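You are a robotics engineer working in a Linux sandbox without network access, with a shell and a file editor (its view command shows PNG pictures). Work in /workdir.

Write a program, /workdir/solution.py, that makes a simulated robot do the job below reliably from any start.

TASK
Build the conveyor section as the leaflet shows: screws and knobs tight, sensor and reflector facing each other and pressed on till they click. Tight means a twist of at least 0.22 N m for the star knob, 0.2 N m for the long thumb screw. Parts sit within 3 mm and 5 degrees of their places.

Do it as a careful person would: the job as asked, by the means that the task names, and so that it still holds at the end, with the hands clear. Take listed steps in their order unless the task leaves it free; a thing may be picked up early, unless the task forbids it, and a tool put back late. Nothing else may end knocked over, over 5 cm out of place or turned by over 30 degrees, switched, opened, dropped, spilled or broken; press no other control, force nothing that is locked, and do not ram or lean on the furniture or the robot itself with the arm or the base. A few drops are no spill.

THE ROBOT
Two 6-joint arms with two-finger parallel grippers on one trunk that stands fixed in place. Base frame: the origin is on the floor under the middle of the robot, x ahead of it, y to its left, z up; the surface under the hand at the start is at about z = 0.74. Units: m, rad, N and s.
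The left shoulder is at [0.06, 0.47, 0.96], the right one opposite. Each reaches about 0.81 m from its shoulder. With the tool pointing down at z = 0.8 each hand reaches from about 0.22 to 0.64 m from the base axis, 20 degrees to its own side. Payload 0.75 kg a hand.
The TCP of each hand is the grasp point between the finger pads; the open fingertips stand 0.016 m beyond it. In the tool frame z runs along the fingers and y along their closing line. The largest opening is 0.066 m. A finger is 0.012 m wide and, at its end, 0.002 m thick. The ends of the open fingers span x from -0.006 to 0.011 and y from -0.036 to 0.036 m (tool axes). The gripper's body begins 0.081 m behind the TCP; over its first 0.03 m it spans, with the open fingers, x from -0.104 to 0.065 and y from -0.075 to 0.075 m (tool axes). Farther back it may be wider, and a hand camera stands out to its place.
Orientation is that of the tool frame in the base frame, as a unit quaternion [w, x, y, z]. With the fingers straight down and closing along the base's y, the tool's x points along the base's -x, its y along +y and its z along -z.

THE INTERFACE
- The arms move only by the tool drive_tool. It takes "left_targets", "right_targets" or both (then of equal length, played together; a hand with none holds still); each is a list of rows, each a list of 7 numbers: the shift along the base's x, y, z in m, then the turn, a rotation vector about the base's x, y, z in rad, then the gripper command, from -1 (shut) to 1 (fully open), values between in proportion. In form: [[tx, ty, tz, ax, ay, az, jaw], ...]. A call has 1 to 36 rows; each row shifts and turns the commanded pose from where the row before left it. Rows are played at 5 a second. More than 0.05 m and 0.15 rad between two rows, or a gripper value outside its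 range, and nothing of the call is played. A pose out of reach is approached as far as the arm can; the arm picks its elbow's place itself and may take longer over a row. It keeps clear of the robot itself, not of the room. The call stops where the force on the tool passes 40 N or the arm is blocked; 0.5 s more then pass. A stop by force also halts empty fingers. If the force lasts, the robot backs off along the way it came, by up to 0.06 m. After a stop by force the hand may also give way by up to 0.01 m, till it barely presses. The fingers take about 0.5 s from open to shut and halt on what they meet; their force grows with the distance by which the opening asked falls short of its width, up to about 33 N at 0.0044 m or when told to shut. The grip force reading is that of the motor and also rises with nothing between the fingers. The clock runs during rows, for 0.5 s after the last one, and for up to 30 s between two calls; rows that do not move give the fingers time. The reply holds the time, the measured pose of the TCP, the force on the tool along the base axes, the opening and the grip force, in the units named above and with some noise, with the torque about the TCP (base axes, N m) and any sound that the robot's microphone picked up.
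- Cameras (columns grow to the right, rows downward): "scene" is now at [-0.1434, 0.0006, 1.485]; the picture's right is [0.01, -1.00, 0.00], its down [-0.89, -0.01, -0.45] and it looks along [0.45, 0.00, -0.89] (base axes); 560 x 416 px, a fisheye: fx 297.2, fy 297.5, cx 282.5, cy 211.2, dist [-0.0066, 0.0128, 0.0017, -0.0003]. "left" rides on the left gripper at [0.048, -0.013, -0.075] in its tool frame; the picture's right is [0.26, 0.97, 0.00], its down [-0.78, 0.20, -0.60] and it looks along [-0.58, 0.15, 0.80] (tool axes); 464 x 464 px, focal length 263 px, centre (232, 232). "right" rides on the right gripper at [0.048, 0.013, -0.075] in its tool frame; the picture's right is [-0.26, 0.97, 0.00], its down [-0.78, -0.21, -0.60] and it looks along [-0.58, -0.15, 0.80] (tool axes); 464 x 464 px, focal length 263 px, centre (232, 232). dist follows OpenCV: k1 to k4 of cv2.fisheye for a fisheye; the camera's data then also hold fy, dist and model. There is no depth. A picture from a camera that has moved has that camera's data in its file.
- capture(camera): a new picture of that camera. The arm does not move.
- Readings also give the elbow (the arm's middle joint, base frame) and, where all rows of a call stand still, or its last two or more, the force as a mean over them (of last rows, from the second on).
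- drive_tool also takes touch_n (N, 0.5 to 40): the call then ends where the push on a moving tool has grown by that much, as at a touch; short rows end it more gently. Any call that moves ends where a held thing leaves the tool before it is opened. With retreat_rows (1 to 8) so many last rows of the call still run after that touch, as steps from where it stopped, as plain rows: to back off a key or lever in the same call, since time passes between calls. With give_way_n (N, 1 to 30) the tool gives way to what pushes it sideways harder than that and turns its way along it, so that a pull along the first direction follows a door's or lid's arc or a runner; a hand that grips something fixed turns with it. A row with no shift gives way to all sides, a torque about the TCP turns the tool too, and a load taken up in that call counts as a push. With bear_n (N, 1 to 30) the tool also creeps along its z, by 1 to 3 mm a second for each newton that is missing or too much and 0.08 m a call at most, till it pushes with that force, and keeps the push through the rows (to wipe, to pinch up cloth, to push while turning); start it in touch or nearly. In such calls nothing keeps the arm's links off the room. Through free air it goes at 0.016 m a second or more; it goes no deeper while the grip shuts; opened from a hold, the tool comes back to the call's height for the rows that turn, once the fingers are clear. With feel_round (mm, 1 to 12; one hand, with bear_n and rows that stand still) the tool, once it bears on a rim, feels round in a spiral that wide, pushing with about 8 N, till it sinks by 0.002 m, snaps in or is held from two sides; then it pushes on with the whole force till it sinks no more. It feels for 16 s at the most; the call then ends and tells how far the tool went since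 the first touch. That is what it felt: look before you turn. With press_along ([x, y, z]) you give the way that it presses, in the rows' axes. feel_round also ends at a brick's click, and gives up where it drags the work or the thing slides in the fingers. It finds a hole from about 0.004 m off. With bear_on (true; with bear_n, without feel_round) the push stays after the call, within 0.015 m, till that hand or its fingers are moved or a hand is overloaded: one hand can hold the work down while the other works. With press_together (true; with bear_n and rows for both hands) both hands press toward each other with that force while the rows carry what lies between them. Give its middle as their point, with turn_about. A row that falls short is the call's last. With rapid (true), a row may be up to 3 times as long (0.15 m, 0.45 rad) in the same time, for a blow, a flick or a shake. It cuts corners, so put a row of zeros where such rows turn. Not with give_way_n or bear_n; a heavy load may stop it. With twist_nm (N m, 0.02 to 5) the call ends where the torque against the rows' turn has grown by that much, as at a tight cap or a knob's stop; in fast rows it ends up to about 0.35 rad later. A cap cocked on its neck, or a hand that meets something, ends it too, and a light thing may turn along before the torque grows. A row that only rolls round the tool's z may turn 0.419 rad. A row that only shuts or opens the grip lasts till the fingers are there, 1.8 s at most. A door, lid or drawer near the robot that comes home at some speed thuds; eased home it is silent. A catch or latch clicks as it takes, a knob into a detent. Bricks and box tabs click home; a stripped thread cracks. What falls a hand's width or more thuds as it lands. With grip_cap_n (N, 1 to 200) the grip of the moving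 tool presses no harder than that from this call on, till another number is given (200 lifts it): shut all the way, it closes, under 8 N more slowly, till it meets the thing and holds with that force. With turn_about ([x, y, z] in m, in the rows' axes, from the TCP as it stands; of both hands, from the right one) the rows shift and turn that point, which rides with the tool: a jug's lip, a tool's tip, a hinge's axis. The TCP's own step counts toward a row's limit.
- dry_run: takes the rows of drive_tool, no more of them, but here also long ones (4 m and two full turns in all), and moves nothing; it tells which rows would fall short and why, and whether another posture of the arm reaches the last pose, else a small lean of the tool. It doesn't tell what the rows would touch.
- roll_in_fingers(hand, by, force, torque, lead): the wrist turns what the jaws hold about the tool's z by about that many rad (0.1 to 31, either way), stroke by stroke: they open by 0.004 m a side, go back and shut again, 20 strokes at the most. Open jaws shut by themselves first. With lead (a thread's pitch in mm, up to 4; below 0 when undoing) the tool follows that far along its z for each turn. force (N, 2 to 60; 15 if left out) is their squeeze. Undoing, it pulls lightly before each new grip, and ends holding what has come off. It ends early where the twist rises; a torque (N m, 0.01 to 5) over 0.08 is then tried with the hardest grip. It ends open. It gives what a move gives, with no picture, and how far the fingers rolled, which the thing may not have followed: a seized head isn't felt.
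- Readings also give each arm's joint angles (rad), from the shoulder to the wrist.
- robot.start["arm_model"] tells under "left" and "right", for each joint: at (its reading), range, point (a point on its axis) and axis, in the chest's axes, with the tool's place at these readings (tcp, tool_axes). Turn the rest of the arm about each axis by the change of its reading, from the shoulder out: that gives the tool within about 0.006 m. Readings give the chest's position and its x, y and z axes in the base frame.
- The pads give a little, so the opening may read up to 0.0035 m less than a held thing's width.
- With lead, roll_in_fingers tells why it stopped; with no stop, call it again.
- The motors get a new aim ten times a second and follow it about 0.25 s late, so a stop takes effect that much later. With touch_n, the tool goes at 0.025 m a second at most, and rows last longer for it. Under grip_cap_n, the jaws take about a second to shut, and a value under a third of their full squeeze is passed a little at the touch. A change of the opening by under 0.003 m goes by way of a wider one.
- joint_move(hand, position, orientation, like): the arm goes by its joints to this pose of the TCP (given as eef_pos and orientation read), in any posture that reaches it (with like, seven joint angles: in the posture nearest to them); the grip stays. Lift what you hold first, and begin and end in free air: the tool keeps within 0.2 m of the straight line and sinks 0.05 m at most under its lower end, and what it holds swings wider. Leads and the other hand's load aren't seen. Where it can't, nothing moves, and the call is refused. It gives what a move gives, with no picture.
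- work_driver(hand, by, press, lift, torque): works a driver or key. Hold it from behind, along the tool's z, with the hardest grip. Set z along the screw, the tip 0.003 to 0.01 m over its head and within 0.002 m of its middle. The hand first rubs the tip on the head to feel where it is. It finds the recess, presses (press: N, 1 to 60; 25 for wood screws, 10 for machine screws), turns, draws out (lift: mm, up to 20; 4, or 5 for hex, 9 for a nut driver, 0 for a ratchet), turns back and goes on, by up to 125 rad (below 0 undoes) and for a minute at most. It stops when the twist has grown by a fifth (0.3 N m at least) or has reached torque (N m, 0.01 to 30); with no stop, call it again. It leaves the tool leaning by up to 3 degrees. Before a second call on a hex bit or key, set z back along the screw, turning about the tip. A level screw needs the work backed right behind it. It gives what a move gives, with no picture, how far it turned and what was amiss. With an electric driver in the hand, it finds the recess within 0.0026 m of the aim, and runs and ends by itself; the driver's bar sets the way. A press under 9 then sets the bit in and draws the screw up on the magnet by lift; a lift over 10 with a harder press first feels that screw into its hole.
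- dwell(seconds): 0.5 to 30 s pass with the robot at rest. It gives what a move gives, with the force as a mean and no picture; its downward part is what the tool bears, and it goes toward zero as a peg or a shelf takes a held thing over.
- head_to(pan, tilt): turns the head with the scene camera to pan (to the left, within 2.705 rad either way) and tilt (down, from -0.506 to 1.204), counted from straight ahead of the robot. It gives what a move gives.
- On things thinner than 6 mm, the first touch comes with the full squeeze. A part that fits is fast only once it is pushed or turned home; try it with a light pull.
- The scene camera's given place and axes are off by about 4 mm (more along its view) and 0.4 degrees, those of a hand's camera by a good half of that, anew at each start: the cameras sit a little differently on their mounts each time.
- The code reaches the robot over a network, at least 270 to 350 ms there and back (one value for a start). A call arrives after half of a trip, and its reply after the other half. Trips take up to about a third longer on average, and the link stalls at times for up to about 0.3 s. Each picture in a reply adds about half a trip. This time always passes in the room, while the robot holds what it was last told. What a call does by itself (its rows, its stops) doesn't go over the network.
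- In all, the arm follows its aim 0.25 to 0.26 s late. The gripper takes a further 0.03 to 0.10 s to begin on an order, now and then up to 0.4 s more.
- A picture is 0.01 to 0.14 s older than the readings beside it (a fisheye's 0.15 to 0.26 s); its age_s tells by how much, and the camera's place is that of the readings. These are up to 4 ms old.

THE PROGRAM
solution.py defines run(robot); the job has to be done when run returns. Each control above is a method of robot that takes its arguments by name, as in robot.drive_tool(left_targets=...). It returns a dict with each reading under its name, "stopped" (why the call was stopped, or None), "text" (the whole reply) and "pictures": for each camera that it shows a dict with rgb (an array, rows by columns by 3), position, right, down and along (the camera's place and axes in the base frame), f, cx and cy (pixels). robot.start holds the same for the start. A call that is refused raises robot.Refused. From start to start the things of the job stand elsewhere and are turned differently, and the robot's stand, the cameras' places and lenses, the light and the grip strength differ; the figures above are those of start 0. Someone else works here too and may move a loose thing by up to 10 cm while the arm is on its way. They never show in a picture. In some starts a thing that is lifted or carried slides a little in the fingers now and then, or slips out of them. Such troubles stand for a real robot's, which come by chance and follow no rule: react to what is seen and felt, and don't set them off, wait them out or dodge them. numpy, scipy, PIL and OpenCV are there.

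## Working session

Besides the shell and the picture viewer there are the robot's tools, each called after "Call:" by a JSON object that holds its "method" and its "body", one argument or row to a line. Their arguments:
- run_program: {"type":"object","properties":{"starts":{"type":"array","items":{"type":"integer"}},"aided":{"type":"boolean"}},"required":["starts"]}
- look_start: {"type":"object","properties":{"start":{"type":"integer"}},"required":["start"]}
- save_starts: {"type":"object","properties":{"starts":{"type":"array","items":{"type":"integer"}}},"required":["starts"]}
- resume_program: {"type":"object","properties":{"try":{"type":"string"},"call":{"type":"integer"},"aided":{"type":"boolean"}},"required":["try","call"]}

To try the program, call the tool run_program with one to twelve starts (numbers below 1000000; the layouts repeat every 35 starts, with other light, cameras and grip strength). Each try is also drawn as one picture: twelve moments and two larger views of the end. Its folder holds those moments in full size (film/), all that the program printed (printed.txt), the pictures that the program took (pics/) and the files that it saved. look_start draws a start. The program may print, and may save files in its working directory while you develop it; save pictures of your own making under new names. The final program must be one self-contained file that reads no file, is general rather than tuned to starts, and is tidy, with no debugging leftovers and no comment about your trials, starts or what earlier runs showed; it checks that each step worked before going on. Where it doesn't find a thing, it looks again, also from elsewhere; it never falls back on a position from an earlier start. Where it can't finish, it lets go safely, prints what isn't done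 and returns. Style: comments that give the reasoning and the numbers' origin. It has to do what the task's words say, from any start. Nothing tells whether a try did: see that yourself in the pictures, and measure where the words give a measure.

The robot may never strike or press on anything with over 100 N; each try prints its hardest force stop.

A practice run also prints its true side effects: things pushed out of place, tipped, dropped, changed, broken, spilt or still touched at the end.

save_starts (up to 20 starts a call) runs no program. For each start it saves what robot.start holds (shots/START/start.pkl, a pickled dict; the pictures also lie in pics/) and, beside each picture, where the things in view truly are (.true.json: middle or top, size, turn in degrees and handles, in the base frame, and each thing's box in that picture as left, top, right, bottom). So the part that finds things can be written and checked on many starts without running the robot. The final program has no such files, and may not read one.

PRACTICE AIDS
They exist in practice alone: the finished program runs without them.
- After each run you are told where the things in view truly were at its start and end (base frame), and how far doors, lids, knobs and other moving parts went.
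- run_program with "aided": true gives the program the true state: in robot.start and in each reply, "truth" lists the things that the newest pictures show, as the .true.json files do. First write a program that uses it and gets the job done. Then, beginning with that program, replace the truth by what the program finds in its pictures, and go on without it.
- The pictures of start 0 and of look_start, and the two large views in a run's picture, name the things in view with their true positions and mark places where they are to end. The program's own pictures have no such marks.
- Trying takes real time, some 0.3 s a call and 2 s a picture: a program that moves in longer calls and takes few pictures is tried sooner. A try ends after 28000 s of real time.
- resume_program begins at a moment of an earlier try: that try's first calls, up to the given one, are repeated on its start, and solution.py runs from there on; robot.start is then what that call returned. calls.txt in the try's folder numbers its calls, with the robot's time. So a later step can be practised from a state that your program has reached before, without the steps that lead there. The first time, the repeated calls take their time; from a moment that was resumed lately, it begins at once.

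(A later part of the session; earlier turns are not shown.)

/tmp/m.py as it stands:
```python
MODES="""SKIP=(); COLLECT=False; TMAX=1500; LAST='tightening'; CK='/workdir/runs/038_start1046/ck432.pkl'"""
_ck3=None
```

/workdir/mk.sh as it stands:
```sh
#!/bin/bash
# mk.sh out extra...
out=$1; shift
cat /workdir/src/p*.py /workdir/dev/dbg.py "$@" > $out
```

```bash
cd /workdir; cat src/p7_hands.py
```

```text
# ---------------------------------------------------------------- picking and placing

# approach: the tool's pose in the frame of the part as it lies; opening: of the fingers as they come down.
Way = namedtuple("Way", "cost approach opening")
Plan = namedtuple("Plan", "cost arm grasp approach opening")
Origin = namedtuple("Origin", "tool part on_frame")


def strain(arm, T):
    """How awkward a tool pose is for the arm, or None if it cannot take it."""
    reach = arm.stretch(T)
    if not 0.22 < reach < 0.598:
        return None
    q = inverse(arm.shoulder, T)
    if (np.minimum(q - JOINT_LOW, JOINT_HIGH - q) < (0.15, 0.04, 0.15, 0.15, 0.15, 0.15)).any() or abs(q[3]) > 1.9 or q[4] < 0.25:
        return None
    return ((angle_between(T[:3, 2], -EZ) / 0.6) ** 2 + (max(reach - 0.57, 0) / 0.025) ** 2 + (q[5] / 4) ** 2
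            + (max(q[1] - 1.07, 0) / 0.08) ** 2)


def backed(T, height):
    """The tool drawn back by a height. If its fingers close on a slant, what lies between them stays in their middle."""
    way = EZ - T[2, 1] * T[:3, 1]
    return shifted(T, way * height / way[2])


def easiest(arm, options, solids, limit=np.inf, above=raised):
    """Of options (tool pose, opening, cost) the easiest that the hand can come down to, as (cost, index), or None."""
    ranked = []
    for k, (T, _, extra) in enumerate(options):
        low = strain(arm, T) if extra + (angle_between(T[:3, 2], -EZ) / 0.6) ** 2 < limit else None
        high = None if low is None else strain(arm, above(T, 0.035))
        if high is not None:
            ranked.append((max(low, high) + extra, k))
    best = None
    for cost, k in sorted(ranked):
        if cost < limit:
            T, opening, _ = options[k]
            worst = cramp(T, opening, solids)
            if cost + worst < limit:
                worst = max([worst] + [cramp(above(T, up), opening, solids) for up in (0.012, 0.025, 0.04)])
            if cost + worst < limit:
                limit, best = cost + worst, (cost + worst, k)
    return best


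def tip_height(T, opening):
    """How high the lower fingertip is over the table."""
    return carry(T, [(x, m * (opening / 2 + MM), 0.016) for x in (-0.002, 0.008) for m in (-1, 1)])[:, 2].min() - TABLE


def approaches(kind, T, grasp):
    """The ways to come at a lying part for a grasp, as options for easiest(). Far out, or beside something,
    the hand may have to come askew; the closing fingers then swivel the part on the table."""
    if kind is ROLLER:
        T = righted(kind, T)
    axis, rolls = {ROLLER: (EX, range(-36, 37, 6)), SCREW: (EZ, range(-36, 37, 6)), RAIL: (EX, range(-24, 25, 12)),
                   STOP: (EY, range(-24, 25, 12)), KNOB: (EZ, range(0, 360, 12))}.get(kind, (EZ, [0]))
    if kind is SCREW and abs(T[2, 2]) > 0.7:  # it stands
        rolls = range(0, 360, 12)
    pads, options = carry(T @ grasp.tool, PAD), []
    for roll, skew in product(rolls, grasp.skews):
        tool = T @ pose(rot(axis * roll * DEG)) @ grasp.tool
        if kind in (RAIL, STOP):
            tool = shifted(tool, pads - carry(tool, PAD))
        tool = swivelled(tool, carry(tool, PAD), EZ * skew * DEG)
        for spare in (SPARE, 0.007):
            opening = min(grasp.width + spare + abs(skew) * 0.55 * MM, OPEN)
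            # A shallower grip keeps the tips off the table.
            lift = np.clip(0.003 - tip_height(tool, opening), 0, 0.008 if kind is ROLLER else 0.003)
            cost = (abs(skew) + abs(roll) * (kind in (RAIL, STOP))) / 10 + 0.7 * (spare < SPARE) + 200 * lift
            options.append((backed(tool, lift), opening, cost))
    return options


def placings(kind, goal, tool, width):
    """The ways to put a part down at a goal, with the tool at this pose in the part's frame, as options for easiest()."""
    options = []
    for G in kind.alike(goal):
        fingers, cost = (G @ tool)[:3, 2], 0.0
        if goal[2, 3] > TABLE + 0.03 and kind in (SENSOR, REFLECTOR):  # a leaning hand cocks them on their pins
            cost = (angle_between(fingers, -EZ) / (12 * DEG)) ** 2
        if goal[2, 3] > TABLE + 0.03 and kind is SCREW:  # from the rollers' side the stop's wall hides the tip
            cost = 4 * max(unit(fingers[:2]) @ goal[:2, 0] - 0.3, 0)
        options.append((G @ tool, width + SPARE, cost))
    return options


class Station:
    """A pose at which a part is to be taken up or put down, and the easiest ways for the hands to be there."""

    def __init__(self, kind, T, solids, taking):
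        self.kind, self.T, self.taking, self.known = kind, T, taking, {}
        self.solids = solids + [(kind.shape, T)] * taking

    def way(self, arm, grasp, limit):
        tried, way = self.known.get((arm, id(grasp)), (0, None))
        if way is None and limit > tried and norm(self.T[:2, 3] - arm.shoulder[:2]) < 0.82:
            options = approaches(self.kind, self.T, grasp) if self.taking else placings(self.kind, self.T, grasp.tool, grasp.width)
            if choice := easiest(arm, options, self.solids, limit, backed if self.taking else raised):
                way = Way(choice[0], inv(self.T) @ options[choice[1]][0], options[choice[1]][1])
            self.known[arm, id(grasp)] = limit, way
        return way if way and way.cost < limit else None


class Hands(Bench):
    """The picking up, carrying and setting down of parts."""

    def station(self, thing, T=None, taking=False):
        """Where a part now lies, to take it from, or else the given pose."""
        solids = self.solids(thing)
        return Station(thing.kind, thing.T if T is None else T, solids, taking or T is None)

    def plan(self, start, goal, upright=False, limit=20.0):
        """The easiest way to take a part from one station to another in one grip, or None."""
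        best = None
        ends = sorted((start, goal), key=lambda s: -len(s.known))  # what is known already is asked first
        for arm, grasp in product(self.arms, start.kind.grasps):
            if (upright and grasp.lean) or max(norm(s.T[:2, 3] - arm.shoulder[:2]) for s in ends) > 0.82:
                continue
            one = ends[0].way(arm, grasp, limit - grasp.cost)
            other = one and ends[1].way(arm, grasp, limit - grasp.cost - one.cost)
            if other:
                limit = one.cost + other.cost + grasp.cost
                best = Plan(limit, arm, grasp, *(one if ends[0] is start else other)[1:])
        return best

    def pick(self, thing, plan):
        arm, grasp = plan.arm, plan.grasp
        self.use(arm)
        arm.set_jaws(plan.opening)
        top = carry(thing.T, thing.shape.skin)[:, 2].max()
        rise = top + 0.008 - carry(thing.T @ plan.approach, hand_points(round(plan.opening / MM))[0])[:, 2].min()
        self.go(arm, backed(thing.T @ plan.approach, rise))
        if not self.locate(self.look(arm, thing), thing, 0.003, [0]):
            self.lose(thing)
        goal = thing.T @ plan.approach
        arm.settle(backed(goal, rise))
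        if arm.move(goal, speed=0.05) or gap(arm.tool(), goal)[2] > 0.009:  # in free air it comes within 4 mm
            raise Trouble(f"the fingers met something on the way down to the {thing.name}")
        arm.settle(goal, 1.5 * MM, 1)
        # A shallow grip would squeeze a roller out. Half closed, the fingers of a tilted hand have room to go deeper.
        sink = min(gap(goal @ pose(p=PAD), thing.T @ grasp.tool @ pose(p=PAD))[2], tip_height(goal, grasp.width))
        if thing.kind is ROLLER and sink > 0.001:
            arm.grip(grasp.width + 0.006)
            goal = backed(goal, -sink)
            arm.move(raised(goal, -0.0025), free=False)
            say("  sink %.1f" % (sink / MM), mmdeg(gap(arm.tool(), goal)))
        held = inv(arm.tool()) @ goal @ inv(grasp.tool)
        # The closing pads square the part and centre it between them, but do not shift it along them.
        point = carry(grasp.tool, PAD) * ((0, 0, 1) if thing.kind in (KNOB, SCREW) else 1)
        held = shifted(held, carry(inv(arm.tool()) @ thing.T, point) * (1, 0, 1) - carry(held, point))
        reading = arm.grip(0)
        say("  grip %.1f of %.1f" % (reading / MM, grasp.width / MM), mmdeg(gap(arm.tool(), goal)))
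        if not -0.0035 < reading - grasp.width < 0.0035:  # the pads give that much
            raise Trouble(f"the grip on the {thing.name} closed to {reading / MM:.0f} mm")
        arm.thing, arm.held, arm.gripped, arm.grip_width = thing, held, held, reading
        arm.origin = Origin(arm.tool(), thing.T, thing.seat is not None)
        thing.seat, thing.doubtful = None, False
        arm.move(raised(arm.tool(), 0.02), speed=0.05)
        self.see_held(arm)

    def see_held(self, arm, margin=0.11):
        """Measures how a part sits in the fingers. It stays centred between the pads, but can slide and swing.
        That it has done so is believed if the fit is better by the margin."""
        thing = arm.thing
        view = self.look(arm, thing)
        if not arm.holds():
            raise Trouble(f"the {thing.name} slipped out of the fingers")
        axes, pads, expected = view.tool[:3, :3], carry(view.tool, PAD), view.tool @ arm.gripped
        lever = np.eye(6)
        lever[:3, 3:] = -np.cross(np.eye(3), expected[:3, 3] - pads).T
        tight, loose = (lever.T @ spread(shift, turn, axes) @ lever for shift, turn in
                        (((1, 0.5, 0.4), (0.3, 0.5, 1)), ((4, 0.5, 4), (0.3, 8, 1))))
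        found = max((fit(view, thing.shape, T, tight, reaches=(10, 7, 5, 3, 2, 1.5, 1.5))
                     for T in spins(expected, EZ, thing.kind.lobes)), key=lambda f: f.score)
        if thing.kind is KNOB and found.count:  # it is gripped at any turn of its lobes
            arm.gripped = arm.gripped @ pose(rot(EZ * heading(inv(expected) @ found.T)))
        steps = np.arange(-10, 10.1, 1.25) * MM
        slides = np.array([axes @ (x, 0, z) for x in steps for z in steps])
        swings = [swivelled(found.T, pads, axes[:, 1] * swing * DEG) for swing in np.arange(-18, 18.1, 1.5)]

        def worth(f):  # a swing that shows a face edge-on makes several edges match one, so it has to earn its size
            return f.score - 0.01 * abs(gap(f.T, expected)[3:] @ axes[:, 1]) / DEG

        slid = max((fit(view, thing.shape, T, loose, reaches=(4, 3, 2, 1.5, 1.5))
                    for T in best_slides([view], thing.shape, swings, slides, 4) + [found.T]), key=worth)
        thing.T = expected
        say("   slid? %.2f %.2f" % (found.score, slid.score), slid.count, slid.count and mmdeg(gap(inv(view.tool) @ slid.T, arm.gripped)))
        if worth(slid) > found.score + margin and slid.count > 0.7 * found.count:
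            found, arm.gripped = slid, inv(view.tool) @ slid.T
        self.rig.note("held " + thing.name, view, found, thing)
        if found.score > 0.4 * arm.keenness:
            thing.T = found.T
        arm.held = inv(view.tool) @ thing.T
        if thing.kind is KNOB:  # the hand is not to follow the turn of its lobes
            arm.held = arm.held @ pose(rot(EZ * -heading(KNOB.grasps[0].tool @ arm.held)))
        view.screens = view.screens + [(thing.shape, thing.T)]
        return view

    def best_goal(self, arm, goal):
        """Of the poses that come to the same as the goal, the one that is easiest for the held part."""
        options = placings(arm.thing.kind, goal, inv(arm.held), arm.grip_width)
        choice = easiest(arm, options, self.solids(arm.thing)) or easiest(arm, options, [])
        if not choice:
            raise Trouble(f"the {arm.thing.name} cannot be brought there as it now sits in the fingers")
        return options[choice[1]][0] @ arm.held

    def let_go(self, arm, back=0.04 * EZ):
        """Takes the load off the arm first, or it would spring as the fingers open."""
        arm.reset_aim()
        arm.grip(arm.grip_width + SPARE)
        arm.thing = None
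        arm.move(shifted(arm.tool(), back), speed=0.06, free=False)
        arm.reset_aim()

    def set_down(self, arm, tool, goal, on_frame):
        """Lowers the held part, with the tool at about this pose, till it rests as it would at its goal."""
        thing = arm.thing
        self.go(arm, raised(tool, 0.015))
        self.see_held(arm)
        bottom, lowest = (carry(T, thing.shape.skin)[:, 2].min() for T in (goal, tool @ arm.held))
        tool = shifted(tool, np.r_[(carry(goal, thing.shape.middle) - carry(tool @ arm.held, thing.shape.middle))[:2], bottom - lowest])
        arm.settle(raised(tool, 0.006), 1.2 * MM, 2)
        arm.move(raised(tool, -0.004), speed=0.03, free=False)
        say("  set down", mmdeg(gap(arm.tool() @ arm.held, goal)))
        thing.T = righted(thing.kind, shifted(goal, gap(arm.tool(), tool)[:3] * (1, 1, 0)))
        thing.seat = inv(self.rig.frame) @ thing.T if on_frame else None
        self.let_go(arm, 0.04 * (-tool[:3, 2] if thing.kind is RAIL else EZ))  # a tilted rail leans on one finger

    def shift(self, thing, places, onward=None, limit=20.0):
        """Moves a part to one of the first of these places (cost, pose): the one that it is easiest to take it to and,
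        if onward is given, to take it on from with a plan that costs less than the limit. Tells whether there was one."""
        start, tried, best = self.station(thing), [], (np.inf, None, None)
        for _, T in sorted(places, key=lambda p: p[0]):
            if len(tried) == 100 or 0.2 * len(tried) + 1 > best[0]:
                break
            if all(norm(gap(T, other) * (1, 1, 1, 0.08, 0.08, 0.08)) > 0.03 for other in tried):
                tried.append(T)
                left = min(best[0] - 0.2 * len(tried), 20)
                plan = self.plan(start, self.station(thing, T), limit=left)
                then = plan and (onward(self.station(thing, T, taking=True), min(limit, left - plan.cost)) if onward else plan._replace(cost=0))
                if then:
                    best = (plan.cost + then.cost + 0.2 * len(tried), plan, T)
        _, plan, T = best
        if plan:
            say("shift", thing.name, T[:3, 3], "%.0f" % (heading(T) / DEG), plan.arm.side, "%.2f" % plan.cost, len(tried))
            self.pick(thing, plan)
            goal = self.best_goal(plan.arm, T)
            self.set_down(plan.arm, goal @ inv(plan.arm.held), goal, on_frame=T[2, 3] > TABLE + 0.03)
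        return plan is not None

    def tip_over(self, rail):
        """A rail that has fallen on its side is put down on an edge, 6 degrees past its balance, and tips on."""
        places = [(cost + norm(T[:2, 3] - rail.centre[:2]), T @ at(0, -6 * m, 3.5, rot(EX * -51 * m * DEG)) @ at(0, -11 * m))
                  for cost, T in self.free_places(rail, swept([self.rig.frame], 0.02)) for m in (-1, 1)]
        if not self.shift(rail, places):
            raise Trouble("the guide rail lies on its side, and there is no room to tip it over")
        rail.T = RAIL.lying(*rail.centre[:2], heading(rail.T))

    def fetch(self, thing, seat, upright=False):
        """Gets a part into a hand that can bring it to its seat, if need be by way of places in between."""
        arm = plan = None
        for hop in range(3):
            view = self.inspect(thing, arm)
            if thing.kind is RAIL and on_its_side(view, thing):
                self.tip_over(thing)
                continue
            goal = self.station(thing, self.rig.frame @ seat)
            plan = self.plan(self.station(thing), goal, upright)
            if plan and (plan.cost < 6 or hop):
                break
            places = [(0, self.rig.frame @ rail.seat @ at(x, 0, 22)) for rail in self.things for x in (-128, -55, 55, 128)
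                      if thing.kind is KNOB and rail.kind is RAIL and rail.seat is not None]
            places += self.free_places(thing, swept([self.rig.frame], 0.02))
            giver, taker = (self.nearest_arm(point) for point in (thing.centre, goal.T[:3, 3]))
            shared = [(cost + max(norm(T[:2, 3] - giver.shoulder[:2]), norm(T[:2, 3] - taker.shoulder[:2]) + 0.08 * upright, 0.42)
                       + 0.1 * norm(T[:2, 3] - goal.T[:2, 3]) + 9 * (upright and norm(T[:2, 3] - taker.shoulder[:2]) > 0.59), T)
                      for cost, T in places]
            easy = [(cost + abs(norm(T[:2, 3] - giver.shoulder[:2]) - 0.42), T) for cost, T in places]
            if self.shift(thing, shared, lambda start, limit: self.plan(start, goal, upright, limit), plan.cost - 1.5 if plan else 12):
                arm = taker
            elif plan or not self.shift(thing, easy):
                break
        if plan is None and thing.doubtful:
            self.lose(thing)
        if plan is None:
            raise Trouble(f"neither hand can bring the {thing.name} to its place")
        say("plan", thing.name, plan.arm.side, "%.2f" % plan.cost, plan.grasp.lean, "%.0f" % (plan.opening / MM))
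        self.pick(thing, plan)
        return plan.arm

    def recover(self):
        """After a trouble: puts back what is still held, and gets the hand open and clear."""
        arm = self.busy
        if arm is None:
            return
        thing = arm.thing
        arm.reset_aim()
        if arm.holds() and arm.tug():
            arm.move(raised(arm.tool(), 0.032), speed=0.06, free=False)
            arm.reset_aim()
            return self.set_down(arm, *arm.origin)
        fell, arm.thing = carry(arm.tool(), PAD), None
        arm.grip_width = max(arm.width(), arm.grip_width)
        self.let_go(arm)
        if thing:
            self.seek_near(thing, fell)


def righted(kind, T):
    """The same pose of a round or square part, turned about its axis to the way it is taken to lie."""
    axis, step = {ROLLER: (EX, 2), SCREW: (EZ, 2), RAIL: (EX, 90)}.get(kind, (EZ, 360))
    middle = pose(p=kind.shape.middle * (kind is RAIL))
    return max(spins(T @ middle, axis, range(0, 360, step)), key=lambda S: S[2, :3] @ kind.rest[2, :3]) @ inv(middle)


def on_its_side(view, rail):
    """Holes that are there score over 0.5, and a plain face scores nothing."""
    holes = fit(view, rail_shape(holes_only=True), rail.T, spread(0.7, 0.2), reaches=(2, 1.5))
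    say("   holes %.2f" % holes.score, holes.count)
    return holes.count > 0 and holes.score < 0.2


def swept(poses, margin):
    """The cells that the frame covers at any of these poses."""
    cells = np.zeros(GRID.shape[:2], bool)
    for T in poses:
        cells |= (np.abs((GRID - T[:2, 3]) @ T[:2, :2]) < FRAME.bounds[1][:2] + margin).all(2)
    return cells
```

```bash
cd /workdir; ls runs | awk -F'_start' '$1>=28 {printf "%s:%s(%d) ", $1, $2, $2%35}'; echo; cat dev/dbg.py | head -80; df -h . | tail -1
```

```text
028:0(0) 028:1(1) 028:13(13) 028:15(15) 028:2(2) 028:6(6) 028:9(9) 029:15(15) 030:37(2) 030:38(3) 030:39(4) 030:42(7) 030:43(8) 030:45(10) 030:47(12) 030:55(20) 031:106(1) 031:107(2) 031:108(3) 031:109(4) 031:110(5) 031:111(6) 031:70(0) 031:74(4) 031:78(8) 031:80(10) 031:90(20) 031:99(29) 032:1016(1) 032:1017(2) 032:1018(3) 032:1020(5) 032:1021(6) 032:1022(7) 032:1024(9) 032:1026(11) 032:1027(12) 032:1028(13) 032:1029(14) 032:1030(15) 033:1031(16) 033:1032(17) 033:1033(18) 033:1034(19) 033:1036(21) 033:1037(22) 033:1038(23) 033:1039(24) 033:1040(25) 033:1041(26) 033:1042(27) 033:1043(28) 034:1033(18) 035:1033(18) 036:1039(24) 037:1039(24) 038:1044(29) 038:1045(30) 038:1046(31) 038:1047(32) 038:1048(33) 038:1049(34) 038:1050(0) 038:1051(1) 038:1052(2) 038:1053(3) 038:1057(7) 038:1058(8) 039:1046(31) 040:1046(31) 

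# ======== development only
import pickle, os, time
np.set_printoptions(precision=2, suppress=True, linewidth=170)
LOGF=open('log.txt','w') if os.getcwd()!='/workdir' else None
def say(*a):
    s=' '.join(str(x) for x in a)
    if LOGF: LOGF.write(s+'\n'); LOGF.flush()
    else: print(s)
def mmdeg(d): return np.round(np.r_[d[:3]*1000,np.degrees(d[3:])],1)
def draw(view,items,sc=2,blind=True):
    im=cv2.resize(np.ascontiguousarray(view.rgb[...,::-1]),None,fx=sc,fy=sc,interpolation=cv2.INTER_CUBIC)
    if blind:
        cs,_=cv2.findContours(cv2.resize(view.blind,None,fx=sc,fy=sc,interpolation=cv2.INTER_NEAREST),cv2.RETR_LIST,cv2.CHAIN_APPROX_SIMPLE); cv2.drawContours(im,cs,-1,(255,0,255),1)
    for (shape,T),col in zip(items,[(0,0,255),(0,255,0),(255,128,0),(0,255,255)]*9):
        for p in view.pixels(view.edges(shape,T)[0]): cv2.circle(im,tuple(np.round((p+0.5)*sc-0.5).astype(int).tolist()),1,col,-1)
    return im
def truth(rd,name): return [t for t in rd['truth'] if t['name']==name]
def keep(view,**kw):
    d=dict(rgb=view.rgb,T=view.T.copy(),focal=view.focal,centre=view.centre,fisheye=view.fisheye,blind=view.blind.copy(),**{k:getattr(view,k) for k in ('told_joints','side','width','tool') if hasattr(view,k)}); d.update(kw); return d
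def unkeep(d):
    T=d['T']; v=View(dict(rgb=d['rgb'],f=d['focal'][0],fy=d['focal'][1],cx=d['centre'][0]+.5,cy=d['centre'][1]+.5,dist=d['fisheye'],right=T[:3,0],down=T[:3,1],along=T[:3,2],position=T[:3,3]))
    v.blind=d['blind'].copy()
    for k in ('told_joints','side','width','tool'):
        if k in d: setattr(v,k,d[k])
    return v
SAVE=[]; NPIC=[0]
def note(self,what,view,found,thing):
    ref=self.frame if thing is None else thing.T; shape=FRAME if thing is None else thing.shape; NPIC[0]+=1
    say('%6.1f'%self.last['t'],'p%d'%NPIC[0],what,getattr(view,'side','scene'),'score %.2f n %d'%(found.score,found.count),None if found.T is None else mmdeg(gap(found.T,ref)))
    if LOGF:
        os.makedirs('v',exist_ok=True)
        cv2.imwrite('v/%03d.jpg'%NPIC[0],draw(view,[(shape,ref if found.T is None else found.T)]),[1,88])
        pickle.dump(keep(view,what=what,found=found.T,ref=ref,rgb=cv2.imencode('.png',view.rgb)[1],blind=cv2.imencode('.png',view.blind)[1],screens=[(SHAPES.index(s),T) for s,T in view.screens]),open('v/%03d.pkl'%NPIC[0],'wb'))
Rig.note=note
KINDS=[v for v in list(globals().values()) if isinstance(v,Kind)]; SHAPES=[FRAME]+[k.shape for k in KINDS]
def loadv(f):
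    d=pickle.load(open(f,'rb')); d['rgb']=cv2.imdecode(d['rgb'],-1); d['blind']=cv2.imdecode(d['blind'],-1); v=unkeep(d); v.screens=[(SHAPES[i],T) for i,T in d['screens']]; return v,d
class Counted:
    def __init__(s,robot,n=0): s.r=robot; s.n=n; s.start=robot.start; s.Refused=robot.Refused
    def __getattr__(s,name):
        def f(**kw):
            s.n+=1
            o=getattr(s.r,name)(**kw)
            if name!='capture':
                with open('replies.txt','a') as g: g.write('#%d %s %s\n%s\n'%(s.n,name,{k:(v if 'targets' not in k else len(v)) for k,v in kw.items()},o['text']))
            return o
        return f
class Pk(pickle.Pickler):
    def persistent_id(s,o):
        if isinstance(o,Counted): return ('robot',0)
        if isinstance(o,Kind): return ('kind',o.name)
        if isinstance(o,Shape) and any(o is x for x in SHAPES): return ('shape',[k.name for k in KINDS if k.shape is o][0] if o is not FRAME else 'frame')
        if isinstance(o,type) and o.__name__ in globals() and globals()[o.__name__] is o and o.__module__ not in('builtins',) and 'scipy' not in o.__module__ and 'functools' not in o.__module__: return ('class',o.__name__)
def checkpoint(job,tag=''):
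    n=job.rig.robot.n
    with open('ck%d.pkl'%n,'wb') as f: Pk(f).dump(job)
    say('== checkpoint',n,tag,'t=%.0f'%job.rig.last['t'])
def restore(path,robot):
    class Up(pickle.Unpickler):
        def persistent_load(s,p):
            K={k.name:k for k in KINDS}
            return robot if p[0]=='robot' else K[p[1]] if p[0]=='kind' else globals()[p[1]] if p[0]=='class' else FRAME if p[1]=='frame' else K[p[1]].shape
    return Up(open(path,'rb')).load()
NAMES={'short steel roller':ROLLER,'guide rail':RAIL,'end stop':STOP,'long thumb screw':SCREW,'star knob':KNOB,'light sensor':SENSOR,'reflector':REFLECTOR}
def truth_things(tr):
    out=[]
    for t in tr:
        if t['name'] in NAMES:
            k=NAMES[t['name']]; T=k.lying(*t['centre'][:2],t['yaw']*DEG)
            if k is ROLLER: T[2,3]=t['centre'][2]
            out.append(Thing(k,T))
    return out
/dev/vda        252G   12G   70G  14% /
```

```bash
cd /workdir; cp -r src old/src_ctx15a; echo 'MODES="""SKIP=(); COLLECT=False; TMAX=3600"""' > /tmp/m.py; ./mk.sh solution.py /tmp/m.py dev/modes.py; python3 -c "
import ast;ast.parse(open('solution.py').read());print('ok')"; tail -20 solution.py
```

```text
ok
            if k is ROLLER: T[2,3]=t['centre'][2]
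            out.append(Thing(k,T))
    return out
MODES="""SKIP=(); COLLECT=False; TMAX=3600"""
START=int(os.getcwd().rpartition('start')[2]) if 'start' in os.getcwd() else -1
exec(MODES)
_lp=leaflet_places
def leaflet_places(far): return [p for p in _lp(far) if p.kind not in SKIP]
_ck=checkpoint
def checkpoint(job,tag=''):
    _ck(job,tag)
    if job.rig.last['t']>TMAX: raise SystemExit
_run=run
def run(robot):
    try: _run(robot)
    except SystemExit: print('time is up')
_ck2=checkpoint
def checkpoint(job,tag=''):
    _ck2(job,tag)
    if globals().get('LAST') and LAST in tag: raise SystemExit
```

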